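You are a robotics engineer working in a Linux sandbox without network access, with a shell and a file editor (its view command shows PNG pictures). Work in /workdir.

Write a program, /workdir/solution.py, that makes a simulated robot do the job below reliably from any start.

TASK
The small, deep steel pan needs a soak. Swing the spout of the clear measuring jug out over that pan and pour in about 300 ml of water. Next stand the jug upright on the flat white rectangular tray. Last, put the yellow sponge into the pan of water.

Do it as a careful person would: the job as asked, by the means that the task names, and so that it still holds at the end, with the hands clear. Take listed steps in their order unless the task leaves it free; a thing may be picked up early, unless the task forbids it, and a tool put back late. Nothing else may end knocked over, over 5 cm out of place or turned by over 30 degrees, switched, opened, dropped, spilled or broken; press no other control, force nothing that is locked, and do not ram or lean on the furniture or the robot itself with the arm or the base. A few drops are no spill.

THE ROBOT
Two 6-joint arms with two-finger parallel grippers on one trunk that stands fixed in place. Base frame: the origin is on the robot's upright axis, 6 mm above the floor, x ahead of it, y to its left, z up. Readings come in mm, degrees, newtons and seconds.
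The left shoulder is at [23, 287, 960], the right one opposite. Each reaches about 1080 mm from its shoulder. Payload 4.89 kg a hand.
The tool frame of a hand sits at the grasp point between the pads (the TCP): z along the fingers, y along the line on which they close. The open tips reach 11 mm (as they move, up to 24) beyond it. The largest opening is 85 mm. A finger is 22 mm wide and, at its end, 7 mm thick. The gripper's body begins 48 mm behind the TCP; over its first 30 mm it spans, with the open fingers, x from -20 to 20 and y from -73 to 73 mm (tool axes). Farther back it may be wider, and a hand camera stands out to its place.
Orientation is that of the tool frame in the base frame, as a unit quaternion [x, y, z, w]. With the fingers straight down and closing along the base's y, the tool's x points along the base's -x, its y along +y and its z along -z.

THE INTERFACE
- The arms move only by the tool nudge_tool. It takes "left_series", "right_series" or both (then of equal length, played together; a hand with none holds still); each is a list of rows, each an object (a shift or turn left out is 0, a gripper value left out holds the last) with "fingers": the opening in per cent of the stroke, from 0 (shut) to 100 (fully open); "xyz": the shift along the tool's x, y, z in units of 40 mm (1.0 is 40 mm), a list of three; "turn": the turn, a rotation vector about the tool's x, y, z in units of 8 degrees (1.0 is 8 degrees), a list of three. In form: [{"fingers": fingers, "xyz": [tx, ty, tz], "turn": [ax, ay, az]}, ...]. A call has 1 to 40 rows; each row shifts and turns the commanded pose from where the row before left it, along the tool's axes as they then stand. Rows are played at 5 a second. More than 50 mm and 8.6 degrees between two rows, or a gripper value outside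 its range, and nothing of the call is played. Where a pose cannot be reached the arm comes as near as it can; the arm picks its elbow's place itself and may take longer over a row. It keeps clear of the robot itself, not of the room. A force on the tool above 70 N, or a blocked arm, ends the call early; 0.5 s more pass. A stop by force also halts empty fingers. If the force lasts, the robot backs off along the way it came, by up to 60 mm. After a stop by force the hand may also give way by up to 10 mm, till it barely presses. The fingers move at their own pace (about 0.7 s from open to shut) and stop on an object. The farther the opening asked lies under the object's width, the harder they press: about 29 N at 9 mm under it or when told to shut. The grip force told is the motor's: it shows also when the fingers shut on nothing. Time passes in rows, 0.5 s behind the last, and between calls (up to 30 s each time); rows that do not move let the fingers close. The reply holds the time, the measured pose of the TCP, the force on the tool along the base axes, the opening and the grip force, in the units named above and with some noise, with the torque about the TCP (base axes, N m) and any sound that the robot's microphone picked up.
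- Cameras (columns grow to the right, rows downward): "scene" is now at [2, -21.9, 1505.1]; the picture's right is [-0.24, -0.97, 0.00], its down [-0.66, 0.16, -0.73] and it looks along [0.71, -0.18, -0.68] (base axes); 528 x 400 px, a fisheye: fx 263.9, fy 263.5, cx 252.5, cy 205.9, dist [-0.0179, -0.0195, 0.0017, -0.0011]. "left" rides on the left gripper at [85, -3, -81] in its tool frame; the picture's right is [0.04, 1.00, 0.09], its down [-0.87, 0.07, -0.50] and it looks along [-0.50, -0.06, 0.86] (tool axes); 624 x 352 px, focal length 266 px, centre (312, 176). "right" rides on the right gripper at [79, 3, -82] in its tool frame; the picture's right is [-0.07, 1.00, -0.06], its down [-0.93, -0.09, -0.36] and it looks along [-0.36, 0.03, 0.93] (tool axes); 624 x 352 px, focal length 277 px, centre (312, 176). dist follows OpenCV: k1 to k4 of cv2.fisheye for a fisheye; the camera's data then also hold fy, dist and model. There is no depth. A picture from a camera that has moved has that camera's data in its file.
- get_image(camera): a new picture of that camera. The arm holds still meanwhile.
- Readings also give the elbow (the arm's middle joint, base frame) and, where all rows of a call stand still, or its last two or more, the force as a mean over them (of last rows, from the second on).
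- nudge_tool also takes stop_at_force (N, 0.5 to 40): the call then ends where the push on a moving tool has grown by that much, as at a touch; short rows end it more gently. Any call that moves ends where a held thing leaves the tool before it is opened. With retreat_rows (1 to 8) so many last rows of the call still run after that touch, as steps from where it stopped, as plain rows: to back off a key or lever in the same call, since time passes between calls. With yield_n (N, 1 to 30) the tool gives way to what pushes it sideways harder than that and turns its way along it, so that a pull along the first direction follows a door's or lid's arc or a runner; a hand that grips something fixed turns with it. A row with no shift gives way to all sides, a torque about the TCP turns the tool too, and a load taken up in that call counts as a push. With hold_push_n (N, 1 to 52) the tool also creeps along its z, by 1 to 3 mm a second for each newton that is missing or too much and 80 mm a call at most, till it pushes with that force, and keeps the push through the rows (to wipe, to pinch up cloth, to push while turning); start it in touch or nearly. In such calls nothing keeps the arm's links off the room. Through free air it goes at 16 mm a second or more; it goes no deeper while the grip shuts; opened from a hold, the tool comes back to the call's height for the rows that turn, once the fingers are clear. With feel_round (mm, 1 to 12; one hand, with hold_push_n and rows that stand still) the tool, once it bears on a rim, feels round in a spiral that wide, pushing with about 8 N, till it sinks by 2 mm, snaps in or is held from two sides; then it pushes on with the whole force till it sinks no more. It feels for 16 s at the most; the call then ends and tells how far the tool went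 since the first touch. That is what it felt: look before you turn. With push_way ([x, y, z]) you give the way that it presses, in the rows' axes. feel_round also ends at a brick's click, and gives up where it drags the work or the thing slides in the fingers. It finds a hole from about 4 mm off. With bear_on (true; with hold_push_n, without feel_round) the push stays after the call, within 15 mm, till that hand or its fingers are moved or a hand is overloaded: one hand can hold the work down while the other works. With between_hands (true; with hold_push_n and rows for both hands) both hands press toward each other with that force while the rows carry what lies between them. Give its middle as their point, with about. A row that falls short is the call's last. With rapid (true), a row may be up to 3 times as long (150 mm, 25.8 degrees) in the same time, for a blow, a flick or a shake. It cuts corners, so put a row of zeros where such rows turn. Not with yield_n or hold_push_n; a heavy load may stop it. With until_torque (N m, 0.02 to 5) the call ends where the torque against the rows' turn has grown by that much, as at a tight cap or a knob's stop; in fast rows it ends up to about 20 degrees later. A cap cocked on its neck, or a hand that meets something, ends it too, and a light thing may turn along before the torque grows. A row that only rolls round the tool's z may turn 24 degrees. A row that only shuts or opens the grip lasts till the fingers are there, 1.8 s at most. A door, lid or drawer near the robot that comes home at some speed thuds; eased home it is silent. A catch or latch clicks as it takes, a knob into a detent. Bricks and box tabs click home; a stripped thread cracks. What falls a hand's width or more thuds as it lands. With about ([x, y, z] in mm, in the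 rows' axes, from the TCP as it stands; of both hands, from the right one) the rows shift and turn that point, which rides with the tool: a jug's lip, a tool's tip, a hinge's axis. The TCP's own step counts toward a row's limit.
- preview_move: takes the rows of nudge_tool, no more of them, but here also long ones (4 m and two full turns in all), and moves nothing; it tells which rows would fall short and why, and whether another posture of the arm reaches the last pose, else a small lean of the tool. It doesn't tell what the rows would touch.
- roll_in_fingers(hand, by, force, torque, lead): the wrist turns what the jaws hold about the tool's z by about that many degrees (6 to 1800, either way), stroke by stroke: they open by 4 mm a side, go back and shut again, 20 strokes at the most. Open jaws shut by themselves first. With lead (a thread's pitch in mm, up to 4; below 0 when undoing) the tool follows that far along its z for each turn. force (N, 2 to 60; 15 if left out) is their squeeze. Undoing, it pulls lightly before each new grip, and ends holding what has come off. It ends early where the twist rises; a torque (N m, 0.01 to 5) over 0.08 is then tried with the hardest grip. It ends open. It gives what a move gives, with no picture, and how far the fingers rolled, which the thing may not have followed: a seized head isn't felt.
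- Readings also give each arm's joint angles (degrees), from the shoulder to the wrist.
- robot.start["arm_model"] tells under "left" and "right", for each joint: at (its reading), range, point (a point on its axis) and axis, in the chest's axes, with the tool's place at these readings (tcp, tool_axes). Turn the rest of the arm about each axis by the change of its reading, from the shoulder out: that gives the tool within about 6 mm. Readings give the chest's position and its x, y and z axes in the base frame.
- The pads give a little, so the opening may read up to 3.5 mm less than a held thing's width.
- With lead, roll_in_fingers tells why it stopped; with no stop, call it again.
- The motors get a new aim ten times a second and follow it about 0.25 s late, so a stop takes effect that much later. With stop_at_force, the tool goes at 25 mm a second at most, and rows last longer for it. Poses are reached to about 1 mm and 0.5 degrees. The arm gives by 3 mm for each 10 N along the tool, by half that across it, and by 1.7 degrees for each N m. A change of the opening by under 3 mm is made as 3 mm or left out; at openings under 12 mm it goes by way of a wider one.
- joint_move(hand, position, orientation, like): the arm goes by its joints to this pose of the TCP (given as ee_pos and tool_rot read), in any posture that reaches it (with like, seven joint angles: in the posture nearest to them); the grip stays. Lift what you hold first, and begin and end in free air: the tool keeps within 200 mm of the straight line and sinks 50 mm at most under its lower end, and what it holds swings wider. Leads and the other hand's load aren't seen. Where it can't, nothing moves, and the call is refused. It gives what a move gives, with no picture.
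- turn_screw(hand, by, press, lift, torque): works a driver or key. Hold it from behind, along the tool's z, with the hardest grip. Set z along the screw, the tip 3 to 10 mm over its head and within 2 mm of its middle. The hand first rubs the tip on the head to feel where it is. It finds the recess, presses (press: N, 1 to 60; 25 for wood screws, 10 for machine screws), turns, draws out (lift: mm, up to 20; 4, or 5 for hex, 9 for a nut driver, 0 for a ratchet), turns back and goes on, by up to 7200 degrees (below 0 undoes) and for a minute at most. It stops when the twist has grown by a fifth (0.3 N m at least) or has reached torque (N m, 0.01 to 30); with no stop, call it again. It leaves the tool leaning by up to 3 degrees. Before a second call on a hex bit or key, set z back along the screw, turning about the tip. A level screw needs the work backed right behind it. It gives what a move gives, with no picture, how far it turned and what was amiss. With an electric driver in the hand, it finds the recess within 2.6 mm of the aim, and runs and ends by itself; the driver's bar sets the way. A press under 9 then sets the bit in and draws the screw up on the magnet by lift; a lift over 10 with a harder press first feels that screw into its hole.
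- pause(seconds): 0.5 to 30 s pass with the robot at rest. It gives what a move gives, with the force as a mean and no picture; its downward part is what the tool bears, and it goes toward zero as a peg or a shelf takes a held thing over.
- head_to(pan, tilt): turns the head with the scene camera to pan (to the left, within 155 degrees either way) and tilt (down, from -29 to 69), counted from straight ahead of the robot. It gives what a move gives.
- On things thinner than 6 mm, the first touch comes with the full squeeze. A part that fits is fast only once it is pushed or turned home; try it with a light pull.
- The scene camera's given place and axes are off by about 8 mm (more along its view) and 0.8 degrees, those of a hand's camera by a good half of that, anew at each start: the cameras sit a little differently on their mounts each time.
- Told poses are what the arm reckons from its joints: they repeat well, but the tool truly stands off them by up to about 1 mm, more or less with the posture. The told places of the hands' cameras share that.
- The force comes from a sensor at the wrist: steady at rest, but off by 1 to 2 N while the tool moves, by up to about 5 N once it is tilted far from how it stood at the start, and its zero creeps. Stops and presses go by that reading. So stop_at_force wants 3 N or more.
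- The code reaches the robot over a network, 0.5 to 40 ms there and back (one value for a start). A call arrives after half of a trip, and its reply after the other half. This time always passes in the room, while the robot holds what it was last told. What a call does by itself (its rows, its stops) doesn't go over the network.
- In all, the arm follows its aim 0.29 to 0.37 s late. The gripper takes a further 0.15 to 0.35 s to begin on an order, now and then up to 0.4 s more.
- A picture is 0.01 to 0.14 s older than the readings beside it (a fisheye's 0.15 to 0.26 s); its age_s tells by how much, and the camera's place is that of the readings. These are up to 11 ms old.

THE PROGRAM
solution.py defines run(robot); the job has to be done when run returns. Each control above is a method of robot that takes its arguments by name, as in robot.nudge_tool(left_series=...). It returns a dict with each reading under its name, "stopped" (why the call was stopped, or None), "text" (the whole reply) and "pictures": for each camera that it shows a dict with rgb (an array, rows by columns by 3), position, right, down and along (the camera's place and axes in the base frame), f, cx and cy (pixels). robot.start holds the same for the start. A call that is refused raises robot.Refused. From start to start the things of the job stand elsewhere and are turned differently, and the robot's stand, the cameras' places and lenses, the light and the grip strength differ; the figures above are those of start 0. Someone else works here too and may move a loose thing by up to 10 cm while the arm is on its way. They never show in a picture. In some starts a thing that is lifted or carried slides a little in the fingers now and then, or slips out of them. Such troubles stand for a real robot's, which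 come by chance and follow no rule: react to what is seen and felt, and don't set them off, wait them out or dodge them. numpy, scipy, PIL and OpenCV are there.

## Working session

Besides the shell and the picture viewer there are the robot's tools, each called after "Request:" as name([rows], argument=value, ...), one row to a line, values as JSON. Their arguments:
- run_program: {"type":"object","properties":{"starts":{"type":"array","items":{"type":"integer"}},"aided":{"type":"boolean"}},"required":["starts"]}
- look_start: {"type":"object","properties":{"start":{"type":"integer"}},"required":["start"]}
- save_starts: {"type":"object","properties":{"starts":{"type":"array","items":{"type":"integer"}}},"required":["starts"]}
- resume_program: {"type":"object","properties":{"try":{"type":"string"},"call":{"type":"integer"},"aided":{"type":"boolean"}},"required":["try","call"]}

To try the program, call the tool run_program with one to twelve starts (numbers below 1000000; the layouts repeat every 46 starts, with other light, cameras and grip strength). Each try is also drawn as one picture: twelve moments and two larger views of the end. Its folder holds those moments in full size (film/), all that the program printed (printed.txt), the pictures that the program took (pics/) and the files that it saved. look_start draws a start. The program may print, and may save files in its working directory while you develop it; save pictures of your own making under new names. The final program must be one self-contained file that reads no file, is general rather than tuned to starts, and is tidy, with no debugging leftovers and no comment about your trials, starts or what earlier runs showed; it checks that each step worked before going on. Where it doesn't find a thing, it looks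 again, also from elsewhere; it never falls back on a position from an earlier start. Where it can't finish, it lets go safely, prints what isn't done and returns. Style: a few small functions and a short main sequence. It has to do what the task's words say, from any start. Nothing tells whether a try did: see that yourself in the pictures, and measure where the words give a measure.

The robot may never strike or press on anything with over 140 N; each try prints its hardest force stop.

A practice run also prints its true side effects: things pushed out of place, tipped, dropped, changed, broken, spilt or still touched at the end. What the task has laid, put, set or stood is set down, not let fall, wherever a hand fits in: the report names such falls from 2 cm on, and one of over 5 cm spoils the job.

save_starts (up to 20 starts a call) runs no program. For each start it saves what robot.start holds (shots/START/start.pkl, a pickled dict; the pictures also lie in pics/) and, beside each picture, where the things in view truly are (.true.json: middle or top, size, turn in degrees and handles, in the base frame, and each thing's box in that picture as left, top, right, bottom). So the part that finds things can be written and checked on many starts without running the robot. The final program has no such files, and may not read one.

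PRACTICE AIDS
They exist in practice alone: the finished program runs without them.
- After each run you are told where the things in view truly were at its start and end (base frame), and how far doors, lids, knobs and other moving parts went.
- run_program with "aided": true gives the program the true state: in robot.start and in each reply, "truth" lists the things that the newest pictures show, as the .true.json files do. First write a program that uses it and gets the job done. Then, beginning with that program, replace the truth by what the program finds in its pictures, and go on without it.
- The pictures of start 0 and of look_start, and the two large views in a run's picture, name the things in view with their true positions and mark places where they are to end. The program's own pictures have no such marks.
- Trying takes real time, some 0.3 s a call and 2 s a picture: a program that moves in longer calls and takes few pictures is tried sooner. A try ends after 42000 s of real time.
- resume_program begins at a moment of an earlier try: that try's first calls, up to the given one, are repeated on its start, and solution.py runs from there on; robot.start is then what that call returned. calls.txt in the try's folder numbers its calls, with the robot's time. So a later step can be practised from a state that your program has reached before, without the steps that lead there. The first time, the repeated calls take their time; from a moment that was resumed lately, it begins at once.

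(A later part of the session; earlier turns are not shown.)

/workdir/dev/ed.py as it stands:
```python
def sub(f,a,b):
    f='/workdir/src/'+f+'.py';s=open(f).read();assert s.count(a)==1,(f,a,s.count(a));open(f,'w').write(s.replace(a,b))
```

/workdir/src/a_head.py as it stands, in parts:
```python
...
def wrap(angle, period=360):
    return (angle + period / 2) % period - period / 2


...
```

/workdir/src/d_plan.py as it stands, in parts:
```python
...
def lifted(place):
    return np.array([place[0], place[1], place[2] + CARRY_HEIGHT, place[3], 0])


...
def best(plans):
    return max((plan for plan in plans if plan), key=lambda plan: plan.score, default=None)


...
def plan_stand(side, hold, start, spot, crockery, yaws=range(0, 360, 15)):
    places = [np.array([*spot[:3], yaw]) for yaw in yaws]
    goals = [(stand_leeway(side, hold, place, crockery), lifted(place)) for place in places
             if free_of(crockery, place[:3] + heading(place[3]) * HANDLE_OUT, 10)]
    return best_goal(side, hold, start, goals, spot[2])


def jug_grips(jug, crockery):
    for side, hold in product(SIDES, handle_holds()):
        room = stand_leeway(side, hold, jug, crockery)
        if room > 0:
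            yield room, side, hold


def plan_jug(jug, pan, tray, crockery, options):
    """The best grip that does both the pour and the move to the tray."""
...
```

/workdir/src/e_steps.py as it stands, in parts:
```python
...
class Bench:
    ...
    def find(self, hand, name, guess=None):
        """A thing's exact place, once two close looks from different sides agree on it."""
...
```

```bash
cd /workdir; cat src/c_see.py
```

```text
# ---------------------------------------------------------------- seeing

NOISE = 10
WATER = np.array([[0.2, -0.065, -0.045], [0.6, 0.035, 0.055]])    # tints: light, red, yellow, and their play
GREY = np.array([[-0.4, 0.1, 0.15], [1.3, 0.2, 0.25]])
WHITE = np.array([[0.8, -0.03, -0.05], [0.55, 0.08, 0.1]])
YELLOW = np.array([[0.4, 0.04, 0.35], [0.55, 0.1, 0.15]])


def camera_pose(picture):
    axes = np.column_stack([picture["right"], picture["down"], picture["along"]])
    return pose(picture["position"], Rotation.from_matrix(axes).as_matrix())


class View:
    """A picture with its camera, its colours and the directions of its edges, however faint."""

    def __init__(self, picture, lens_shift=(0, 0, 0)):
        self.picture, self.pose = picture, camera_pose(picture) @ pose(lens_shift)
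        self.fisheye = picture.get("model") == "fisheye"
        opponents = np.array([[1, 1, 1], [3, -3, 0], [1.5, 1.5, -3]]) / 3      # light, red, yellow
        colour = (np.log(picture["rgb"] + 15.0) @ opponents.T).astype(np.float32)
        self.colour = cv2.GaussianBlur(colour - np.median(colour, axis=(0, 1)), (0, 0), 0.7)
        slope = cv2.Sobel(self.colour, -1, 1, 0) + 1j * cv2.Sobel(self.colour, -1, 0, 1)
        slope /= np.median(np.abs(slope), axis=(0, 1)) + 0.004
        field = (slope ** 2).sum(-1) / ((np.abs(slope) ** 2).sum(-1) + NOISE)
        field = np.dstack([field.real, field.imag]).astype(np.float32)
        self.edges = {blur: cv2.GaussianBlur(field, (0, 0), blur) for blur in (1, 2, 4)}

    def project(self, points):
        """Pixels, as complex numbers, of points in the camera's frame."""
        lens, side, depth = self.picture, points[..., 0] + 1j * points[..., 1], points[..., 2]
        if not self.fisheye:
            return lens["f"] * side / np.maximum(depth, 1) + complex(lens["cx"] - 0.5, lens["cy"] - 0.5)
        off_axis = np.abs(side) + 1e-6
        angle = np.arctan2(off_axis, depth)
        side *= angle * np.polyval([*lens["dist"][::-1], 1], angle ** 2) / off_axis
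        return lens["f"] * side.real + lens["cx"] + 1j * (lens["fy"] * side.imag + lens["cy"])

    def pixels(self, frames, points):
        return self.project(apply((np.linalg.inv(self.pose) @ frames).astype(np.float32), np.float32(points)))

    def support(self, frames, segments, blur):
        """How well the picture's edges run along short segments (..., 2, 3) given in these frames."""
        a, b = (self.pixels(frames, segments[..., end, :]) for end in (0, 1))
        length = np.abs(b - a) + 1e-6
        way, weight = ((b - a) / length) ** 2, np.minimum(length, np.median(length, -1, keepdims=True))
        field = sample(self.edges[blur], (a + b) / 2)
        return np.average(-field[..., 0] * way.real - field[..., 1] * way.imag, -1, weight)

    def share(self, frames, shape, height, tint):
        """The share of a level ring's points that show a tint."""
        colours = sample(self.colour, self.pixels(frames, ring(shape, height, 12)[:, 0]))
        return np.clip(3 - 2 * (np.abs(colours - tint[0]) / tint[1]).max(-1), 0, 1).mean(-1)

    def stands_out(self, frames, shape, height, tint):
        """Near 1 where a level face shows a tint and its surroundings don't."""
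        return (self.share(frames, np.subtract(shape, 14), height, tint)
                * (1 - self.share(frames, np.add(shape, 40), height, tint) ** 2))


def sample(image, pixels):
    return cv2.remap(image, np.float32(pixels.real), np.float32(pixels.imag), cv2.INTER_LINEAR)


def strokes(corners, count):
    """A line through corners, cut into segments of one length."""
    corners = np.asarray(corners, float)
    along = np.cumsum([0, *np.linalg.norm(np.diff(corners, axis=0), axis=1)])
    points = np.column_stack([np.interp(np.linspace(0, along[-1], count + 1), along, c) for c in corners.T])
    return np.stack([points[:-1], points[1:]], 1)


def ring(shape, height, count):
    """Segments round a level rounded rectangle."""
    way = heading(np.arange(2.5, 363, 5))
    return strokes(np.sign(way) * np.subtract(shape, shape[2]) + way * shape[2] + UP * height, count)


def both_sides(segments):
    return np.concatenate([segments, segments * [1, -1, 1]])


def climb(score, guess, spread, steps, seeds, blur):
    """The values within spread of a guess that score best. steps: rows that each move a pixel's worth."""
    dice = np.random.default_rng(0)
    values = guess + spread * dice.uniform(-1, 1, (seeds, len(guess)))
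    values[0] = guess
    scores = np.concatenate([score(part, blur) for part in np.array_split(values, seeds // 2000 + 1)])
    for keep, size in zip(np.geomspace(300, 1, 20).astype(int), np.geomspace(blur, 0.2, 20)):
        values = values[np.argsort(-scores)[:keep], None]
        trials = values + size * dice.normal(size=(keep, 10 + 600 // keep, len(guess))) @ steps
        leaps = np.where(dice.integers(len(guess), size=trials.shape[:2] + (1,)) == np.arange(len(guess)),
                         guess + spread * dice.uniform(-1, 1, trials.shape), values)
        trials[:, ::3], trials[:, :1] = leaps[:, ::3], values
        trials = np.clip(trials, guess - spread, guess + spread)
        scores = score(trials.reshape(-1, len(guess)), 4 if size > 2.5 else 2 if size > 1.2 else 1).reshape(keep, -1)
        values, scores = trials[np.arange(keep), scores.argmax(1)], scores.max(1)
    return values[0], scores[0]


PADS = both_sides(np.concatenate([          # edges of the open fingers' pads in the tool frame
    strokes([[7.3, 42.6, 11], [-7.3, 42.6, 11], [-11, 42.6, 7.6], [-11, 42.6, -26.3]], 18),
    strokes([[11, 43.9, -26.3], [11, 43.9, 7.6]], 8), strokes([[11, 49, -26.3], [11, 49, 7.6]], 8),
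    strokes([[11, 43.5, 7.6], [11, 48, 7.6]], 6), strokes([[11, 44.5, -26.3], [11, 48, -26.3]], 6)]))


def lens_error(picture, mount):
    """How far a hand's camera sits from its told place, judged by the open fingers in its picture."""
    view = View(picture)
    return climb(lambda shifts, blur: view.support(view.pose @ pose(-shifts) @ np.linalg.inv(mount), PADS, blur),
                 np.zeros(3), np.array([18, 18, 28]), np.diag([0.4, 0.4, 0.8]), 6000, 4)


def eye_in(frames, view):
    return np.einsum("nji,nj->ni", frames[:, :3, :3], view.pose[:3, 3] - frames[:, :3, 3])[:, None, None]


def near_side(segments, eye):
    """A ring's segments, with those that face away from the eye shrunk to nothing."""
    outward = np.cross(segments[:, 1:] - segments[:, :1], UP)
    return np.where(dot(eye - segments[:, :1], outward)[..., None] > 0, segments, segments[:, :1])


def flanks(middle, thick, wide, eye):
    """The two sides, as the eye sees them, of an oval tube along segments in the x-z plane."""
    across = np.cross(middle[:, 1:] - middle[:, :1], [0, 1, 0])
    across /= np.linalg.norm(across, axis=-1, keepdims=True)
    seen = dot(eye - middle, across) / thick + 1j * eye[..., 1] / wide
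    sides = [(1 + sign * np.sqrt(np.maximum(np.abs(seen) ** 2 - 1, 0))) * seen / np.maximum(np.abs(seen), 1) ** 2
             for sign in (1j, -1j)]
    return [middle + (thick * side.real)[..., None] * across + (wide * side.imag)[..., None] * [0, 1, 0]
            for side in sides]


def joined(count, *parts):
    return np.concatenate([np.broadcast_to(part, (count, *part.shape[-3:])) for part in parts], 1, dtype=np.float32)


def bore(height):
    return np.interp(height, [0, JUG_HEIGHT], JUG_BORE)


def jug_match(view, places, blur):
    """The fifth value of these places is the water level."""
    frames, level = place_pose(places[:, :4]), places[:, 4, None, None, None]
    eye, circle, angle = eye_in(frames, view), ring((1, 1, 1), 0, 24), np.arange(0.0, 361, 5)
    rim = heading(angle) * (JUG_RIM - 1.2 + 11 * np.exp(-((angle - 180) / 18) ** 2))[:, None] + UP * JUG_HEIGHT
    axis = strokes([UP * 5, UP * 135], 10)
    wall = bore(axis[..., 2]) + 1.3
    body = joined(len(places), strokes(rim, 40), circle * (JUG_FOOT - 1.2) + UP * 4.5,
                  circle * bore(level) + UP * level, *flanks(axis, wall, wall, eye))
    handle = joined(len(places), *flanks(strokes(HANDLE, 18), 5, 11.5, eye),
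                    strokes([[101.5, -9, 120], [101.5, 9, 120]], 3), strokes(rim[31:42], 8))
    tinted = view.stands_out(frames, [JUG_FOOT] * 3, level.mean(), WATER) if view.fisheye else 1
    return tinted * (0.7 * view.support(frames, body, blur) + 0.3 * view.support(frames, handle, blur))


def pan_match(view, places, blur):
    frames = place_pose(places)
    foot = near_side(ring(PAN_FOOT, 2, 24), eye_in(frames, view))
    outline = joined(len(places), ring(PAN_FLANGE, PAN_HEIGHT, 40), ring(PAN_MOUTH, PAN_HEIGHT, 40), foot)
    return view.support(frames, outline, blur) * view.share(frames, PAN_FOOT, PAN_HEIGHT, GREY)


def tray_match(view, places, blur):
    frames, outline = place_pose(places), ring(TRAY_EDGE, TRAY_HEIGHT, 60)
    return view.support(frames, outline, blur) * view.share(frames, np.subtract(TRAY_EDGE, 14), 0, WHITE)


def sponge_match(view, places, blur):
    frames = place_pose(places)
    foot = near_side(ring(SPONGE_TOP, 2, 30), eye_in(frames, view))
    edges = view.support(frames, joined(len(places), ring(SPONGE_TOP, SPONGE_HEIGHT - 1, 30), foot), blur)
    return (0.3 + 0.7 * edges) * view.stands_out(frames, SPONGE_TOP, SPONGE_HEIGHT, YELLOW)


def mug_match(view, places, blur):
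    frames, rim = place_pose(places), [MUG_RADIUS] * 3
    return view.support(frames, ring(rim, MUG_HEIGHT, 24), blur) * view.share(frames, rim, MUG_HEIGHT, GREY)


MATCH = {"tray": tray_match, "sponge": sponge_match, "pan": pan_match, "jug": jug_match, "mug": mug_match}
SURE = {"tray": 0.35, "sponge": 0.4, "pan": 0.43, "jug": 0.2, "mug": 0.52}      # least score of a real sighting


def locate(views, name, guess, spread, taken=(), apart=150):
    """The thing's best place within spread of a guess, away from places taken, and how well it matches."""
    def score(places, blur):
        free = np.prod([np.linalg.norm(places[:, :2] - place[:2], axis=1) > apart for place in taken], 0)
        return free * np.mean([MATCH[name](view, places, blur) for view in views], 0)

    ray = guess[:3] - views[0].pose[:3, 3]
    pixel = np.linalg.norm(ray) / views[0].picture["f"]
    steps = np.eye(len(guess)) * pixel
    steps[2, :3] = ray / np.linalg.norm(ray) * 2 * pixel * (spread[2] > 0)
    seeds = int(np.clip(3 * (spread[0] / pixel) ** 2, 3000, 60000))
    return climb(score, guess, np.array(spread[:len(guess)]), steps, seeds, 4 if pixel < 2 else 2)


def has_moved(view, name, place):
    """Whether the view shows the thing clearly better elsewhere than at its place."""
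    here = locate([view], name, place, [7, 7, 0, 5, 0])[1]
    return locate([view], name, place, [110, 110, 0, 45, 0])[1] > max(SURE[name], here + 0.15)
```

```bash
cd /workdir; cat src/d_plan.py
```

```text
# ---------------------------------------------------------------- planning

Plan = namedtuple("Plan", "score side hold goal")   # hold: the tool's pose in the held thing's frame
BACK_OFF = pose([0, 0, -65])
CLING = 0.6                                         # extra tilt that it takes to get water over the lip
AFLOAT = 9                                          # from the table to the floating sponge's underside
SLIDE = 20                                          # the jug may slide till its handle hangs on a finger


def look_pose(hand, target, distance, aside, steepest, table):
    """The steepest pose in reach that aims the hand's camera at a point."""
    for pitch in range(steepest, 40, -5):
        axes = tool_axes(bearing(target - arm_base(hand.side)) + aside, pitch)
        goal = pose(target - axes @ (hand.mount @ [0, -0.12 * distance, distance, 1])[:3], axes)
        if leeway(hand.side, goal[None], table + JUG_HEIGHT / 2) > 6:
            return goal
    raise Trouble("no hand can look there")


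def water(level, tilt=0):
    """Millilitres in the jug when the water stands at this level on the spout's side."""
    z, x = np.meshgrid(np.arange(JUG_FLOOR, JUG_HEIGHT), np.arange(0.5 - JUG_RIM, JUG_RIM))
    wet = np.clip(level - (x - SPOUT[0]) * np.tan(np.radians(tilt)) - z, 0, 1)
    return (wet * 2 * np.sqrt(np.maximum(bore(z) ** 2 - x ** 2, 0))).sum() / 1000


def tilt_that_leaves(millilitres):
    tilts = np.arange(FULL_TILT, READY_TILT, -1)
    return np.interp(millilitres, [water(JUG_HEIGHT, tilt - CLING) for tilt in tilts], tilts)


def handle_holds():
    """Grips on the handle's bar from either side, one finger between bar and jug."""
    for way, camera_up, pitch in product((90, -90), (False, True), (30, 38, 46)):
        axes = tool_axes(way, pitch, camera_up)
        yield pose(np.array([HANDLE_OUT, 0, 105 - 0.45 * pitch]) - 13 * axes[:, 2], axes)


def free_of(things, points, margin):
    """Whether points keep clear of round things (x, y, radius), seen from above."""
    return all(np.linalg.norm(points[..., :2] - thing[:2], axis=-1).min() > thing[2] + margin
               for thing in things)


def stand_leeway(side, hold, place, crockery):
    """Leeway for taking or leaving the jug where it stands."""
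    grip = place_pose(place[:4]) @ hold
    path = np.array([raised(grip @ BACK_OFF, CARRY_HEIGHT), grip @ BACK_OFF, grip,
                     raised(grip, CARRY_HEIGHT)])
    camera = apply(path, HAND_BALLS)[:, -1]
    if camera[2, 2] - BALL_RADII[-1] < place[2] + CARRY_HEIGHT and not free_of(crockery, camera, 35):
        return -99
    return leeway(side, path, place[2])


def lifted(place):
    return np.array([place[0], place[1], place[2] + CARRY_HEIGHT, place[3], 0])


def carry_route(side, hold, start, goal, table):
    """Leeway and jug places for carrying it, turned whichever way round suits the arm."""
    turn = wrap(goal[3] - start[3])
    routes = []
    for swing in (turn, turn - np.copysign(360, turn)):
        places = np.linspace(start, [*goal[:3], start[3] + swing, goal[4]], 25)
        routes.append((leeway(side, place_pose(places) @ hold, table), places))
    return max(routes, key=lambda route: route[0])


def pour_places(pan, yaw, tilts):
    """Jug places that keep the spout low over the pan's mouth and the body clear of its flange."""
    ray = pan[:3] - 22 * heading(bearing(pan)) + np.arange(60.0)[:, None] * heading(yaw)
    well_inside = outside(apply(np.linalg.inv(place_pose(pan)), ray), PAN_MOUTH) < -50
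    spout = ray[well_inside][-1] + UP * PAN_HEIGHT
    body = np.vstack([heading(np.arange(0.0, 360, 12)) * np.interp(z, [0, JUG_HEIGHT], [JUG_FOOT, JUG_RIM])
                      + UP * z for z in np.linspace(-SLIDE, JUG_HEIGHT, 34)] + [SPOUT, SPOUT - UP * SLIDE])
    places = []
    for tilt in tilts:
        axes = place_pose([0, 0, 0, yaw, tilt])[:3, :3]
        foot = spout - axes @ SPOUT
        points = apply(np.linalg.inv(place_pose(pan)) @ pose(foot, axes), body)
        floor = np.clip(PAN_HEIGHT + 24 - 2 * outside(points, PAN_FLANGE), 50, PAN_HEIGHT + 12)
        floor = np.maximum(floor, CARRY_HEIGHT - SLIDE - 5 * (tilt - READY_TILT))
        places.append([*(foot + UP * (floor - points[:, 2]).max()), yaw, tilt])
    return np.array(places)


def pour_options(pan):
    return [pour_places(pan, yaw, np.linspace(READY_TILT, FULL_TILT, 6)) for yaw in range(0, 360, 10)]


def pour_leeway(side, hold, places, pan):
    """Leeway for a pour; jug and hand must not reach out past the pan, where a wall may be."""
    jugs = place_pose(places)
    parts = [(apply(jugs, np.array([[0, 0, 0], [0, 0, JUG_HEIGHT]])), JUG_RIM),
             (apply(jugs @ hold, HAND_BALLS), 40)]
    limit = np.linalg.norm(pan[:2]) + 70
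    if any(np.linalg.norm(points[..., :2], axis=-1).max() + size > limit for points, size in parts):
        return -99
    return leeway(side, jugs @ hold, pan[2])


def best_goal(side, hold, start, goals, table):
    """Of (leeway, place) goals, the one with most leeway on the way there and least turning."""
    plans = []
    for room, goal in goals:
        if room > 0:
            way, places = carry_route(side, hold, start, goal, table)
            if way > 0:
                plans.append(Plan(min(room, way, 25) - abs(places[-1, 3] - start[3]) / 60, side, hold, goal))
    return best(plans)


def best(plans):
    return max((plan for plan in plans if plan), key=lambda plan: plan.score, default=None)


def plan_pour(side, hold, start, pan, options, room=99):
    goals = [(min(room, pour_leeway(side, hold, places, pan)), places[0]) for places in options]
    return best_goal(side, hold, start, goals, pan[2])


def plan_stand(side, hold, start, spot, crockery, yaws=range(0, 360, 15)):
    places = [np.array([*spot[:3], yaw]) for yaw in yaws]
    goals = [(stand_leeway(side, hold, place, crockery), lifted(place)) for place in places
             if free_of(crockery, place[:3] + heading(place[3]) * HANDLE_OUT, 10)]
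    return best_goal(side, hold, start, goals, spot[2])


def jug_grips(jug, crockery):
    for side, hold in product(SIDES, handle_holds()):
        room = stand_leeway(side, hold, jug, crockery)
        if room > 0:
            yield room, side, hold


def plan_jug(jug, pan, tray, crockery, options):
    """The best grip that does both the pour and the move to the tray."""
    plans = [plan_pour(side, hold, lifted(jug), pan, options, room)
             for room, side, hold in jug_grips(jug, crockery)]
    for plan in sorted(filter(None, plans), key=lambda plan: -plan.score):
        if plan.score > 2 and plan_stand(plan.side, plan.hold, plan.goal, tray, crockery):
            return plan
    return None


def plan_turn(jug, pan, tray, crockery, options):
    """A grip that turns the jug where it stands, so that another grip can pour."""
    plans = []
    for yaw in range(0, 360, 20):
        later = plan_jug(np.array([*jug[:3], yaw]), pan, tray, crockery, options)
        for room, side, hold in jug_grips(jug, crockery) if later else ():
            plan = plan_stand(side, hold, lifted(jug), jug, crockery, [yaw])
            plans.append(plan and plan._replace(score=min(plan.score, room, later.score)))
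    return best(plans)


def room_in_pan(frames, hold, pan):
    """Room between the pan and the sponge at these poses, or the gripper once it has opened."""
    frames = np.linalg.inv(place_pose(pan)) @ frames
    corners = np.array(list(product(*[(-size, size) for size in SPONGE_TOP[:2]], (0, SPONGE_HEIGHT))))
    points = np.concatenate([apply(frames @ hold, both_sides(GRIPPER_OUTLINE)), apply(frames, corners)], -2)
    depth = PAN_HEIGHT - points[..., 2]
    return np.maximum(-outside(points, PAN_MOUTH) - 0.07 * depth, -depth).min(-1)


def sponge_moves(choices, camera_up, sponge, pan):
    """The hold across the sponge's width, and the sponge's poses from the table down into the pan.

    The fingers may close a little askew: the sponge turns to them.
    """
    def placed(*columns):
        return place_pose(np.stack(np.broadcast_arrays(*columns), -1))

    pitch, ahead, skew, swing, x, y, spare, tilt, dive = choices.T
    yaw = bearing(sponge) + wrap(sponge[3] - bearing(sponge), 180)
    hold = placed(ahead, 0, SPONGE_HEIGHT - 2, 0, -pitch) @ pose([0, 0, 0], tool_axes(0, 0, camera_up))
    start = placed(*sponge[:3], yaw) @ placed(ahead, 0, 0, skew) @ placed(-ahead, 0, 0, 0)
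    moves = [start, raised(start, CARRY_HEIGHT)]
    for above in np.linspace(1, 0, 4):
        lean = tilt + above * dive
        height = (AFLOAT + (1 - above) * spare + above * (PAN_HEIGHT + 10)
                  + SPONGE_TOP[0] * np.abs(np.sin(np.radians(lean))))
        moves.append(placed(pan[0] + x, pan[1] + y, pan[2] + height, yaw + swing, lean))
    return hold, np.array(moves)


def sponge_score(side, hold, moves, pan, jug):
    """Higher the lower the sponge is let go, as long as the arm keeps its margins."""
    joints, balls = solve_arm(side, moves @ hold)
    margins = np.array([joint_room(joints).min(0) - 1, room_in_pan(moves[3:], hold, pan).min(0) - 7,
                        clearance(balls - 16 * heading(jug[3]), jug, JUG_OUTLINE, JUG_HEIGHT).min(0) - 12,
                        clearance(balls[0], pan, PAN_FLANGE, PAN_HEIGHT) - 7])
    fall = (moves[-1] @ [0, 0, SPONGE_HEIGHT / 2, 1])[:, 2] - pan[2] - AFLOAT - SPONGE_HEIGHT / 2
    roll = np.ptp(joints[..., 5], axis=0)
    return (10 * np.minimum(margins, 0) + 0.2 * np.minimum(margins, 10)).sum(0) - fall - roll / 100


def plan_sponge(sponge, pan, jug):
    """The grip and the moves that lay the sponge in the water most gently."""
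    plans = []
    for side, camera_up, end in product(SIDES, (False, True), (-1, 1)):
        def score(choices, _):
            awkward = np.abs(choices[:, 1:4]) @ [0.05, 0.2, 0.01]
            return sponge_score(side, *sponge_moves(choices, camera_up, sponge, pan), pan, jug) - awkward

        choice, merit = climb(score, np.array([70.0, 19 * end, 0, 0, 0, 0, 15, 10, 15]),
                              np.array([20, 19, 12, 60, 20, 20, 15, 20, 15]),
                              np.diag([1, 2, 1, 2, 2, 2, 1, 1, 1]), 4000, 4)
        hold, moves = sponge_moves(choice[None], camera_up, sponge, pan)
        plans.append(Plan(merit, side, hold[0], moves[:, 0]))
    return best(plan for plan in plans if plan.score > -45)
```

```bash
cd /workdir; cat src/e_steps.py
```

```text
# ---------------------------------------------------------------- finding

LOOK = {"tray": (0, 400), "sponge": (35, 320), "pan": (80, 350), "jug": (100, 300)}     # aim's height, distance
LEVEL_PLAY, SCALE_PLAY = 25, 35                     # mm round the expected water level; grams of weighing error


class Bench:
    """The robot's hands and what it knows of the things on the table."""

    def __init__(self, robot):
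        self.robot, self.hands = robot, {side: Hand(robot, side) for side in SIDES}
        self.table, self.owed = TABLE_GUESS, POUR_ML
        self.rough, self.places, self.views, self.misses, self.crockery = {}, {}, {}, {}, []
        self.facing, self.glances = robot.start["head pan, tilt"][0], cycle((20, -20, 45, -45))

    def use(self, side):
        """That hand, with the other one parked."""
        for hand in self.hands.values():
            if hand.side != side:
                hand.park(self.table)
        return self.hands.get(side)

    def nearest_hand(self, *names):
        return self.use(min(SIDES, key=lambda side: max(
            np.linalg.norm(self.rough[name][:3] - arm_base(side)) for name in names)))

    def level(self):
        """Where the search for the water level starts: the jug holds more than is still to be poured."""
        return 30 + self.owed / 8

    def scene(self):
        return View(self.robot.get_image(camera="scene")["pictures"]["scene"])

    def survey(self):
        """Rough places from the head camera, which looks another way after each miss."""
        self.use(None)
        way = self.facing + (next(self.glances) if self.misses else 0)
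        self.robot.head_to(pan=float(way), tilt=40)
        view, guess = self.scene(), np.array([*750 * heading(way)[:2], self.table, 0])
        for name, other in (("tray", None), ("sponge", None), ("pan", "tray"), ("jug", "pan")):
            taken = [place for place in (self.rough.get(other), self.misses.pop(name, None)) if place is not None]
            start = np.append(guess, self.level()) if name == "jug" else guess
            self.rough[name] = locate([view], name, start, [550, 550, 0, 180, LEVEL_PLAY], taken)[0]

    def find(self, hand, name, guess=None):
        """A thing's exact place, once two close looks from different sides agree on it."""
        place, views = np.array(self.rough[name] if guess is None else guess), []
        (height, distance), play = LOOK[name], 25 if name == "pan" else 4
        for aside, steepest in ((0, 100), (12, 80), (-12, 90), (0, 70), (0, 100)):
            place[2], place[4:] = self.table, self.level()
            hand.travel(look_pose(hand, place[:3] + UP * height, distance, aside, steepest, self.table),
                        self.table, OPEN)
            views = [hand.look(), *views[:1]]
            seen, _ = locate(views, name, place, [120, 120, play, 180, LEVEL_PLAY])
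            if min(MATCH[name](view, seen[None], 1)[0] for view in views) > SURE[name]:
                if len(views) == 2:
                    self.places[name], self.views[name] = seen, views
                    return seen
                place = seen
        self.misses[name] = place
        raise Trouble(f"the {name} was not found")

    def find_crockery(self):
        """Note the pan and the mugs round the jug, as (x, y, radius)."""
        self.crockery = [np.append(self.places["pan"][:2], 115)]
        for view in self.views["jug"]:
            taken = [self.places["jug"][:4]]
            for _ in range(3):
                mug, score = locate([view], "mug", taken[0], [330, 330, 0, 0], taken, 2 * MUG_RADIUS)
                taken.append(mug)
                if score > SURE["mug"]:
                    self.crockery.append(np.append(mug[:2], MUG_RADIUS + 30))

    def sponge_in_pan(self, hand, guess=None):
        pan = self.find(hand, "pan", guess)
        return locate(self.views["pan"], "sponge", pan + [0, 0, AFLOAT, 0], [40, 40, 8, 90])[1] > SURE["sponge"] / 2

    def check_unmoved(self, name):
        if has_moved(self.scene(), name, self.rough[name]):
            raise Trouble(f"the {name} was moved")


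# ---------------------------------------------------------------- handling

def carry(hand, goal, table):
    hand.follow(place_pose(carry_route(hand.side, hand.hold, hand.load(), goal, table)[1]) @ hand.hold, 22, 5)


def lift(hand, hold, origin):
    grip, hand.hold, hand.origin = hand.aim, hold, origin
    hand.follow([raised(grip, 15)], 4)
    hand.follow([raised(grip, CARRY_HEIGHT)], 20)


def withdraw(hand):
    """Open the fingers, draw them back and rise."""
    hand.hold = None
    hand.grip(HANDLE_OPENING if hand.read("gripper_width") < HANDLE_OPENING + 3 else OPEN)
    hand.follow([hand.aim @ BACK_OFF], 10)
    hand.follow([within_reach(hand.side, raised(hand.aim, CARRY_HEIGHT))])


def set_down(hand, place):
    """Carry the load to a place, lower it till it touches and let go."""
    carry(hand, lifted(place), place[2])
    grip = place_pose(place[:4]) @ hand.hold
    hand.follow([raised(grip, 42)], 20)
    hand.follow([raised(grip, -2)], 1.2, touch=4)
    withdraw(hand)


def take_jug(bench, plan):
    hand, jug = bench.use(plan.side), bench.places["jug"]
    aside = pose([2, 0, 0]) @ plan.hold                 # keeps the inner finger off the jug's wall
    before = place_pose(jug[:4]) @ aside @ BACK_OFF
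    hand.travel(raised(before, CARRY_HEIGHT), bench.table, OPEN)
    views = [look_again(hand, "jug", jug)]
    hand.creep(before, HANDLE_OPENING)
    views = [look_again(hand, "jug", jug), *views, *bench.views["jug"]]
    jug = bench.places["jug"] = locate(views, "jug", np.append(jug[:4], bench.level()), [7, 7, 3, 5, LEVEL_PLAY])[0]
    hand.follow([place_pose(jug[:4]) @ aside @ BACK_OFF], 5)
    hand.creep(place_pose(jug[:4]) @ aside)
    hand.play([place_pose(jug[:4]) @ plan.hold] * 2, HANDLE_THICKNESS + 6)
    if abs(hand.grip(0) - HANDLE_THICKNESS) > 3:
        raise Trouble("the fingers missed the handle")
    lift(hand, plan.hold, jug)
    return hand


def look_again(hand, name, place):
    view = hand.look()
    if has_moved(view, name, place):
        raise Trouble(f"the {name} was moved")
    return view


def jug_in_hand(bench):
    """The hand that holds the jug. If none does, find the things and take it, after turning it if need be."""
    for hand in bench.hands.values():
        if hand.hold is not None:
            return hand
    bench.survey()
    hand = bench.nearest_hand("pan", "jug")
    pan = bench.find(hand, "pan")
    bench.table, bench.facing = pan[2], bearing(pan)
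    tray, jug = bench.find(hand, "tray"), bench.places.pop("jug", None)
    options = pour_options(pan)
    for _ in range(3):
        jug = bench.find(hand, "jug", jug)
        bench.find_crockery()
        plan = plan_jug(jug, pan, tray, bench.crockery, options)
        if plan:
            return take_jug(bench, plan)
        plan = needed(plan_turn(jug, pan, tray, bench.crockery, options), "the jug's handle")
        hand = take_jug(bench, plan)
        set_down(hand, [*jug[:3], plan.goal[3]])
    raise Trouble("the jug could not be turned for pouring")


def tip(hand, pan, content, dose):
    """Tip the jug, slowly once it starts to run, as far as it takes to lose the dose; then tip it back."""
    tilts = np.linspace(READY_TILT, tilt_that_leaves(content - dose), 24)
    path = place_pose(pour_places(pan, hand.load()[3], tilts)) @ hand.hold
    dry = tilts <= max(READY_TILT, tilt_that_leaves(content) - 9)
    hand.follow(path[dry], 15, 2.5)
    hand.follow(path[~dry], 10, 0.7, ease=False)
    hand.robot.pause(seconds=2)
    hand.follow(path[::-1], 15, 3)


def needed(plan, what):
    if not plan:
        raise Trouble(f"{what} is out of reach")
    return plan


def take_sponge(bench, plan):
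    hand, sponge, grip = bench.use(plan.side), bench.places["sponge"], plan.goal[0] @ plan.hold
    hand.travel(raised(grip, CARRY_HEIGHT + 25), bench.table, OPEN)
    look_again(hand, "sponge", sponge)
    hand.follow([raised(grip, 50)], 25)
    look_again(hand, "sponge", sponge)
    hand.creep(grip)
    hand.grip(SPONGE_SQUEEZED)
    if hand.read("finger_force") < 2:
        raise Trouble("the fingers missed the sponge")
    lift(hand, plan.hold, place_of(plan.goal[0]))
    return hand


def lay_in_pan(hand, dip, pan):
    """Turn the held sponge, lower it through the poses of the dip, let go and come back out."""
    over = within_reach(hand.side, raised(dip[0], 20))
    hand.travel(pose(hand.aim[:3, 3] + UP * 60, over[:3, :3]), pan[2])
    hand.follow([over], 25, 5)
    look_again(hand, "pan", pan)
    hand.follow(dip, 5, touch=5)
    if gap(hand.aim, dip[-1])[0] > 25:
        raise Trouble("the hand touched the pan")
    hand.grip(2 * SPONGE_TOP[1] + 6)
    hand.hold = None
    hand.follow([*dip[-2::-1], over], 12)


# ---------------------------------------------------------------- the job

def pour_water(bench):
    """pour the water into the pan"""
    hand = jug_in_hand(bench)
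    pan, content = bench.places["pan"], water(bench.places["jug"][4])
    bench.check_unmoved("pan")
    ready = needed(plan_pour(hand.side, hand.hold, hand.load(), pan, pour_options(pan)), "the pan").goal
    carry(hand, ready, bench.table)
    weight = hand.weigh()
    for share in (0.65, 1, 1):
        bench.check_unmoved("pan")
        dose = share * bench.owed
        tip(hand, pan, content, dose)
        lost = weight - hand.weigh()
        content, weight = content - dose, weight - lost
        bench.owed -= np.clip(dose, lost - SCALE_PLAY, lost + SCALE_PLAY)
        if bench.owed < SCALE_PLAY:
            return
    raise Trouble("too little water ran out")


def stand_jug(bench):
    """stand the jug on the tray"""
    hand = jug_in_hand(bench)
    tray = bench.places["tray"]
    bench.check_unmoved("tray")
    goal = needed(plan_stand(hand.side, hand.hold, hand.load(), tray, bench.crockery), "the tray").goal
    carry(hand, goal, bench.table)
    bench.check_unmoved("tray")
    set_down(hand, [*tray[:2], bench.table, goal[3]])
    bench.places["jug"] = goal
    jug = bench.find(hand, "jug", goal)
    tray, _ = locate(bench.views["jug"], "tray", tray, [110, 110, 0, 45])
    if outside(apply(np.linalg.inv(place_pose(tray)), jug[:3]), TRAY_EDGE) > -JUG_FOOT - 10:
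        raise Trouble("the jug stands on the tray's edge")


def soak_sponge(bench):
    """put the sponge into the pan"""
    bench.survey()
    hand = bench.nearest_hand("pan", "sponge")
    if bench.sponge_in_pan(hand):
        return
    pan, sponge = bench.places["pan"], bench.find(hand, "sponge")
    plan = needed(plan_sponge(sponge, pan, bench.places["jug"]), "the sponge")
    hand = take_sponge(bench, plan)
    lay_in_pan(hand, plan.goal[2:] @ plan.hold, pan)
    if not bench.sponge_in_pan(hand, pan):
        raise Trouble("the sponge is not in the pan")


def let_go(bench):
    """Put back what a hand holds, and take the hands up out of the way."""
    for hand in bench.hands.values():
        if hand.hold is not None:
            hand.follow([raised(hand.aim, max(0, bench.table + CARRY_HEIGHT + 20 - hand.load()[2]))], 15)
            set_down(hand, hand.origin)
        elif hand.aim[2, 3] < bench.table + JUG_HEIGHT + 40:
            withdraw(hand)
    bench.use(None)


def succeeds(bench, step):
    try:
        step(bench)
    except (Trouble, bench.robot.Refused) as trouble:
        print(f"Trouble: {trouble}.")
        return False
    return True


def run(robot):
    bench = Bench(robot)
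    steps, troubles = [pour_water, stand_jug, soak_sponge], 0
    while steps and troubles < 7:
        if succeeds(bench, steps[0]):
            steps.pop(0)
        else:
            troubles += 1
            succeeds(bench, let_go)
    succeeds(bench, let_go)
    print("Not done: " + "; ".join(step.__doc__ for step in steps) + "." if steps else "Done.")
```

```bash
cd /workdir; cat dev/fake.py; echo ------; cat dev/rnd.py; echo ------; cat dev/stub.py; echo ------; cat dev/spy.py; echo -----; cat dev/t26.py; echo -----; cat dev/ed.py; echo ----; cat dev/amount.py; nproc
```

```text
# kinematic dry run: true places instead of pictures
import sys,pickle,time
for f in ('a_head','b_arm','c_see','../dev/stub','d_plan','e_steps'): exec(open(f'/workdir/src/{f}.py').read())
from tab import truth
np.set_printoptions(suppress=True,precision=0,linewidth=200)
class Fake:
    class Refused(Exception): pass
    def __init__(s,n):
        s.start=pickle.load(open(f'/workdir/shots/{n}/start.pkl','rb'));s.r=dict(s.start);s.T=true_places(truth(n).values());s.T['jug']=np.append(s.T['jug'],58);s.rows=[];s.t=0;s.n=0
        s.F={c:pose(s.r[c+'_ee_pos'],Rotation.from_quat(s.r[c+'_tool_rot']).as_matrix()) for c in SIDES};s.held=None
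    def nudge_tool(s,stop_at_force=None,**k):
        (c,rows),=k.items();c=c.split('_')[0];assert 0<len(rows)<=40;s.n+=1
        for r in rows:
            d,a=np.array(r['xyz'])*40,np.array(r['turn'])*8;assert np.linalg.norm(d)<50 and np.linalg.norm(a)<8.6
            s.F[c]=s.F[c]@pose(d,Rotation.from_rotvec(a,degrees=True).as_matrix());s.t+=.2
            if s.held: s.T[s.held[0]][:4]=place_of(s.F[c]@s.held[1])[:4]
            if 'fingers' in r:
                w=r['fingers']*.85;s.r[c+'_gripper_width']=max(10,w);s.r[c+'_finger_force']=6
                n='jug' if w<1 else 'sponge' if abs(w-SPONGE_SQUEEZED)<1 else None
                s.held=n and (n,np.linalg.inv(s.F[c])@place_pose(s.T[n][:4]))
            s.rows.append((s.n,c,dict(s.F),s.held and s.held[0],s.T['jug'].copy(),s.T['pan']))
        s.t+=.5;s.r[c+'_ee_pos']=s.F[c][:3,3];s.r[c+'_tool_rot']=Rotation.from_matrix(s.F[c][:3,:3]).as_quat();return dict(s.r)
    def head_to(s,**k): pass
    def pause(s,**k): pass
    def get_image(s,camera): return {'pictures':{camera:None}}
View=lambda *a:None;lens_error=lambda *a:(0,1);has_moved=lambda *a:False
MATCH={n:lambda *a:[1] for n in MATCH}
def locate(v,n,g,sp,taken=(),apart=0):
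    if sp[0]==40: return g,np.linalg.norm(R.T[n][:2]-g[:2])<45
    if n=='mug':
        S=R.T['sponge'];d=((-190,-620),(0,-600),(0,-900))[len(taken)-1];return S[:3]+heading(S[3])*d[0]+heading(S[3]+90)*d[1],1
    return R.T[n].copy(),1
W=cycle((300,105,0));Hand.weigh=lambda s:next(W)
if __name__=='__main__':
    out={}
    for n in map(int,sys.argv[1:]) if sys.argv[1:] else range(46):
        R=Fake(n);t=time.time();print(n,end=' ');run(R);print('   ',round(R.t),R.n,round(time.time()-t,1));out[n]=R.rows
    pickle.dump(out,open('/tmp/rows.pkl','wb'))
------
import fake
from fake import *
import io,contextlib
_ps=fake.plan_sponge;S=[]
def ps(*a):
    p=_ps(*a);S.append(p and round(p.score));return p
fake.plan_sponge=ps
out={}
for k in range(int(sys.argv[1]),int(sys.argv[2])):
    g=np.random.default_rng(k);R=fake.R=Fake(k%46);T=R.T;S.clear()
    for _ in range(200):
        N={n:v.copy() for n,v in T.items()}
        for n,d,a in (('jug',45,180),('pan',22,180),('tray',30,180),('sponge',15,10)): N[n][:2]+=g.uniform(-d,d,2);N[n][3]+=g.uniform(-a,a)
        D=lambda a,b:np.linalg.norm(N[a][:2]-N[b][:2]);m=N['sponge'][:3]-190*heading(N['sponge'][3])-620*heading(N['sponge'][3]+90)
        if D('jug','tray')>220 and D('pan','sponge')>145 and D('pan','tray')>230 and np.linalg.norm((m-N['jug'][:3])[:2])>165: break
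    R.T=N;J=N['jug'].copy()
    if len(sys.argv)>3: fake.soak_sponge=lambda b:None;fake.soak_sponge.__doc__=""
    b=io.StringIO()
    with contextlib.redirect_stdout(b): run(R)
    out[k]=R.rows
    if b.getvalue()!='Done.\n' or (S and S[0]<-22): print(k,k%46,J,N['pan'],N['tray'],S,set(b.getvalue().split('\n')),flush=True)
pickle.dump(out,open(f'/tmp/rows{sys.argv[1]}.pkl','wb'));print('end',len(out))
------
def true_places(things):
    out={}
    for t in things:
        n=t['name']
        if 'corners' in t:
            c=np.array(t['corners']); e=max((c[1]-c[0]+c[2]-c[3],c[2]-c[1]+c[3]-c[0]),key=np.linalg.norm)
            b=bearing(np.array(t['centre'])); out['sponge' if 'sponge' in n else n]=np.array([*t['centre'][:2],t['top_z']-35,b+wrap(bearing(e)-b,180)])
        elif 'foot_top_z' in t:
            p=np.array([*t['centre'][:2],t['foot_top_z'][0],t['yaw']],float)
            if 'jug' in n:
                p[:3]-=16.5*heading(t['yaw']); out['jug']=p
            elif 'small pan' in n: out['pan']=p
            elif 'white tray' in n: out['tray']=p
            else: out[n]=p
    return out
------


import pickle,sys,time
np.set_printoptions(suppress=True,precision=1,linewidth=200)
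LOG=[];PER={'jug':360,'pan':180,'tray':180,'sponge':180}
OUT=open('spy.txt','w');_print=print
def print(*a):
    _print(*a,file=OUT)
    if not a[0].startswith(('  L','  T')): _print(*a)
class Spy:
    def __init__(s,robot):
        s.r=robot; s.start=robot.start; s.Refused=robot.Refused; s.T=true_places(robot.start.get('truth',[])); s.raw={}; s.n=0; s.F=[]; s.last=robot.start
    def __getattr__(s,name):
        def call(**kw):
            x=getattr(s.r,name)(**kw); s.n+=1
            if 'clock' in x: s.last=x
            extra=[l for l in x['text'].split('\n') if not l.startswith(('left_','right_','chest','head','clock','left joints','right joints','taken','stops so'))]
            extra=[l for l in extra if 'hardest' not in l and 'as much as was asked' not in l]
            if extra: print('  NOTE',s.n,extra)
            held=any(h.hold is not None or h.read('gripper_width')<50 for h in B[0].hands.values()) if B else 0
            for k,v in true_places(x.get('truth',[])).items():
                if k in s.T and np.linalg.norm(v[:2]-s.T[k][:2])>3 and 'dirty' not in k and 'cup' not in k and not(held and k in('jug','sponge')): print('  MOVED',s.n,s.last['clock'],k,s.T[k].round(),v.round())
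                s.T[k]=v
            s.raw.update({t['name']:t for t in x.get('truth',[])})
            if name=='pause': s.F=getattr(s,'F',[])[-7:]+[[x.get(c+'_mean force',[0,0,0])[2] for c in SIDES]]
            if name=='get_image':
                f=sys._getframe(2);tag=f.f_code.co_name+':'+f.f_locals.get('name','')
                LOG.append((tag,dict(x,n=s.n,T=dict(s.T),raw=dict(s.raw),width={c:s.last[c+'_gripper_width'] for c in SIDES},tool={c:pose(s.last[c+'_ee_pos'],Rotation.from_quat(s.last[c+'_tool_rot']).as_matrix()) for c in SIDES})))
            return x
        return call
B=[];_init=Bench.__init__
def init(s,r): _init(s,r);B.append(s)
Bench.__init__=init
_locate=locate
def locate(views,name,*a):
    p,s=_locate(views,name,*a);R=B[0].robot;who=sys._getframe(1).f_code.co_name
    if name!='mug':
        e=p[:4]-R.T.get(name,0);e[3]=wrap(e[3],PER[name])
        print('  L',R.n,who,name,len(views),e,p[4:],round(s,2),[round(float(MATCH[name](v,p[None],1)[0]),2) for v in views] if len(views)>1 else '')
    return p,s
def traced(name,owner=None):
    f=getattr(owner,name) if owner else globals()[name]
    def g(*a,**k):
        r=f(*a,**k);R=B[0].robot
        print('  T',R.n,R.last['clock'],name,(r.side,round(r.score,1),r.hold[:3,3],r.hold[:3,2]*10,'up' if r.hold[2,0]>0 else 'dn',r.goal if r.goal.ndim==1 else place_of(r.goal[-1])) if isinstance(r,Plan) else (round(r),(-np.mean(R.F,0)[SIDES.index(a[0].side)]/.00981).round()) if name=='weigh' else r if name!='grip' else (r,float(a[0].read('finger_force')),round(a[0].aim[2,3]-B[0].table)));return r
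    setattr(owner,name,g) if owner else globals().__setitem__(name,g)
traced('needed');traced('weigh',Hand);traced('grip',Hand)
_stand=stand_jug
def stand_jug(b):
    "stand"
    a=b.places.get('jug');_stand(b);print('  AMOUNT by level',round(water(a[4])-water(b.places['jug'][4])),'by weight',round(300-b.owed),'from',round(water(a[4])))
_run=run
def run(robot):
    R=Spy(robot)
    try: _run(R)
    finally: pickle.dump(LOG,open('log.pkl','wb'));OUT.close()
-----
import fake
from fake import *
def case(k,jug,pan,tray):
    S=true_places(truth(k).values())['sponge'];cr=[np.append(pan[:2],115)]+[np.append((S[:3]+heading(S[3])*a+heading(S[3]+90)*b)[:2],66) for a,b in ((-190,-620),(0,-600),(0,-900))]
    jug,pan,tray=map(np.array,(jug,pan,tray));opt=pour_options(pan);print(k,jug,cr)
    for side,hold in product(SIDES,handle_holds()):
        grip=place_pose(jug)@hold;path=np.array([raised(grip@BACK_OFF,140),grip@BACK_OFF,grip,raised(grip,140)]);J,B=solve_arm(side,path)
        print(' ',side,hold[:3,2]*10,'up' if hold[2,0]>0 else 'dn',round(stand_leeway(side,hold,jug,cr)),round(leeway(side,path,jug[2])),J[2],round(joint_room(J).min()),(B[...,2]-BALL_RADII-jug[2]).min(0)[6:])
    print([(y,(p.side[0],round(p.score))) for y in range(0,360,20) if (p:=plan_jug(np.array([*jug[:3],y]),pan,tray,cr,opt))])
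case(23,[726,-289,880,308.],[908,-72,880,92.],[652,16,880,181.])
case(45,[718,-239,872,20.],[1003,93,872,-184.],[604,164,872,-137.])
case(5,[720,-213,874,7.],[959,131,874,-209.],[585,84,874,-72.])
print([(k,*true_places(truth(k).values())['jug'][[0,1,3]].round()) for k in range(46)].__repr__().replace('np.float64',''))
-----
def sub(f,a,b):
    f='/workdir/src/'+f+'.py';s=open(f).read();assert s.count(a)==1,(f,a,s.count(a));open(f,'w').write(s.replace(a,b))
----
import sys,glob,json
for f in ('a_head','b_arm','c_see','d_plan'): exec(open(f'/workdir/src/{f}.py').read())
from mont import *
ims=[]
for r in sys.argv[1:]:
    calls=[l.split()[-1] for l in open(r+'/calls.txt')];files=sorted(glob.glob(r+'/pics/*.png'))[3:]
    idx=[i for i,c in enumerate(calls) if c=='get_image'];ps=[i for i,c in enumerate(calls) if c=='pause']
    H=[(i,f) for i,f in zip(idx,files) if 'scene' not in f]
    def load(f):
        p={k:np.array(v) if isinstance(v,list) else v for k,v in json.load(open(f[:-3]+'json')).items()};p['rgb']=cv2.imread(f)[...,::-1].copy();return p
    lv=[];row=[]
    for fs,g in (([f for i,f in H if i<ps[0]][-4:-2],65),([f for i,f in H if i>ps[-1]][:2],33)):
        V=[View(load(f)) for f in fs];t=(V[1].pose@[0,-36,300,1])[:3]-UP*100
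        p,s=locate(V[::-1],'jug',np.array([*t,0,g]),[30,30,18,180,23]);lv.append(p[4])
        c=V[1].pixels(place_pose(p[:4])[None],ring([bore(p[4])]*3,p[4],12)[:,0])[0];im=np.pad(V[1].picture['rgb'],((100,100),(100,100),(0,0)))
        for q in c: cv2.circle(im,(int(q.real+100.5),int(q.imag+100.5)),1,(255,0,0),-1)
        x,y=int(c.real.mean())+100,int(c.imag.mean())+110;row.append(im[y-85:y+85,x-80:x+80])
    row.append(cv2.resize(load(files[-1])['rgb'][20:280,182:442],(170,170)))
    ml=round(water(lv[0])-water(lv[1]));print(r.split('_')[-1],np.round(lv,1),ml,flush=True);ims.append(lab(np.hstack(row),f"{r.split('_')[-1]} {ml} ml"))
mont(ims,'/workdir/pics/a.png',3,1.05)
2
```

```bash
cd /workdir; ls runs/018_start105; cat runs/018_start105/printed.txt; head -120 runs/018_start105/calls.txt | cut -c1-150
```

```text
calls.txt
film
film.png
pics
printed.txt
solution.py
Done.
1 4.4 s nudge_tool
2 7.0 s nudge_tool
3 8.3 s head_to
4 8.3 s get_image
5 18.8 s nudge_tool
6 18.9 s get_image
7 21.4 s nudge_tool
8 21.4 s get_image
9 25.2 s nudge_tool
10 25.2 s get_image
11 27.9 s nudge_tool
12 27.9 s get_image
13 31.3 s nudge_tool
14 31.4 s get_image
15 34.7 s nudge_tool
16 34.8 s get_image
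17 43.2 s nudge_tool
18 43.3 s get_image
19 51.5 s nudge_tool
20 51.6 s get_image
21 57.5 s nudge_tool
22 60.9 s nudge_tool
23 62.0 s nudge_tool
24 63.8 s nudge_tool
25 65.9 s nudge_tool
26 68.5 s nudge_tool
27 68.5 s get_image
28 75.6 s nudge_tool
29 81.7 s nudge_tool
30 82.7 s pause
31 83.8 s pause
32 84.8 s pause
33 85.8 s pause
34 86.9 s pause
35 87.9 s pause
36 89.0 s pause
37 90.0 s pause
38 90.0 s get_image
39 93.7 s nudge_tool
40 100.2 s nudge_tool
41 102.7 s pause
42 106.5 s nudge_tool
43 107.6 s pause
44 108.6 s pause
45 109.7 s pause
46 110.7 s pause
47 111.8 s pause
48 112.8 s pause
49 113.8 s pause
50 114.9 s pause
51 114.9 s get_image
52 119.1 s nudge_tool
53 124.8 s nudge_tool
54 127.3 s pause
55 131.6 s nudge_tool
56 132.6 s pause
57 133.7 s pause
58 134.7 s pause
59 135.7 s pause
60 136.8 s pause
61 137.8 s pause
62 138.8 s pause
63 139.9 s pause
64 139.9 s get_image
65 144.6 s nudge_tool
66 144.6 s get_image
67 146.4 s nudge_tool
68 148.6 s nudge_tool
69 151.9 s nudge_tool
70 153.5 s nudge_tool
71 156.2 s nudge_tool
72 158.2 s nudge_tool
73 163.4 s nudge_tool
74 163.5 s get_image
75 166.5 s nudge_tool
76 166.6 s get_image
77 172.1 s nudge_tool
78 173.3 s head_to
79 173.3 s get_image
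80 182.7 s nudge_tool
81 182.8 s get_image
82 185.1 s nudge_tool
83 185.1 s get_image
84 188.6 s nudge_tool
85 188.6 s get_image
86 191.3 s nudge_tool
87 191.4 s get_image
88 203.1 s nudge_tool
89 203.1 s get_image
90 206.4 s nudge_tool
91 206.4 s get_image
92 210.5 s nudge_tool
93 212.5 s nudge_tool
94 214.6 s nudge_tool
95 217.2 s nudge_tool
96 219.4 s nudge_tool
97 222.5 s nudge_tool
98 222.5 s get_image
99 229.5 s nudge_tool
100 231.3 s nudge_tool
101 234.8 s nudge_tool
102 238.1 s nudge_tool
103 238.1 s get_image
104 240.4 s nudge_tool
105 240.4 s get_image
106 246.9 s nudge_tool
```

```bash
cd /workdir/dev; cat > /tmp/e.py <<'EOF'
import sys; sys.path.insert(0,'/workdir/dev')
from ed import sub
sub('d_plan','''    """A grip that turns the jug where it stands, so that another grip can pour."""
    plans = []
    for yaw in range(0, 360, 20):
        later = plan_jug(np.array([*jug[:3], yaw]), pan, tray, crockery, options)
        for room, side, hold in jug_grips(jug, crockery) if later else ():
            plan = plan_stand(side, hold, lifted(jug), jug, crockery, [yaw])
            plans.append(plan and plan._replace(score=min(plan.score, room, later.score)))
    return best(plans)
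''','''    """A grip that turns the jug where it stands, as near as it can to where another grip can pour."""
    pours = {yaw: plan_jug(np.array([*jug[:3], yaw]), pan, tray, crockery, options)
             for yaw in range(0, 360, 20)}
    plans = []
    for yaw, (room, side, hold) in product(pours, jug_grips(jug, crockery)):
        turn = plan_stand(side, hold, lifted(jug), jug, crockery, [yaw])
        plans += [turn._replace(score=min(turn.score, room, pour.score) - 2 * abs(wrap(wanted - yaw)))
                  for wanted, pour in pours.items() if turn and pour]
    return best(plans)
''')
sub('e_steps','''    for _ in range(3):
        jug = bench.find(hand, "jug", jug)''','''    for _ in range(4):
        jug = bench.find(hand, "jug", jug)''')
EOF
python3 /tmp/e.py; (time python3 rnd.py 0 23 nosponge > /tmp/r1.txt 2>&1 &  python3 rnd.py 23 46 nosponge > /tmp/r2.txt 2>&1; wait); cat /tmp/r1.txt /tmp/r2.txt
```

```text
0 0 [ 647. -326.  874. -100.   58.] [991. -18. 874.  92.] [604.  -0. 874. 194.] [] {'', 'Not done: pour the water into the pan; stand the jug on the tray; .', "Trouble: the jug's handle is out of reach."}
end 23
end 23
real	0m15.726s
user	0m15.476s
sys	0m0.067s
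```

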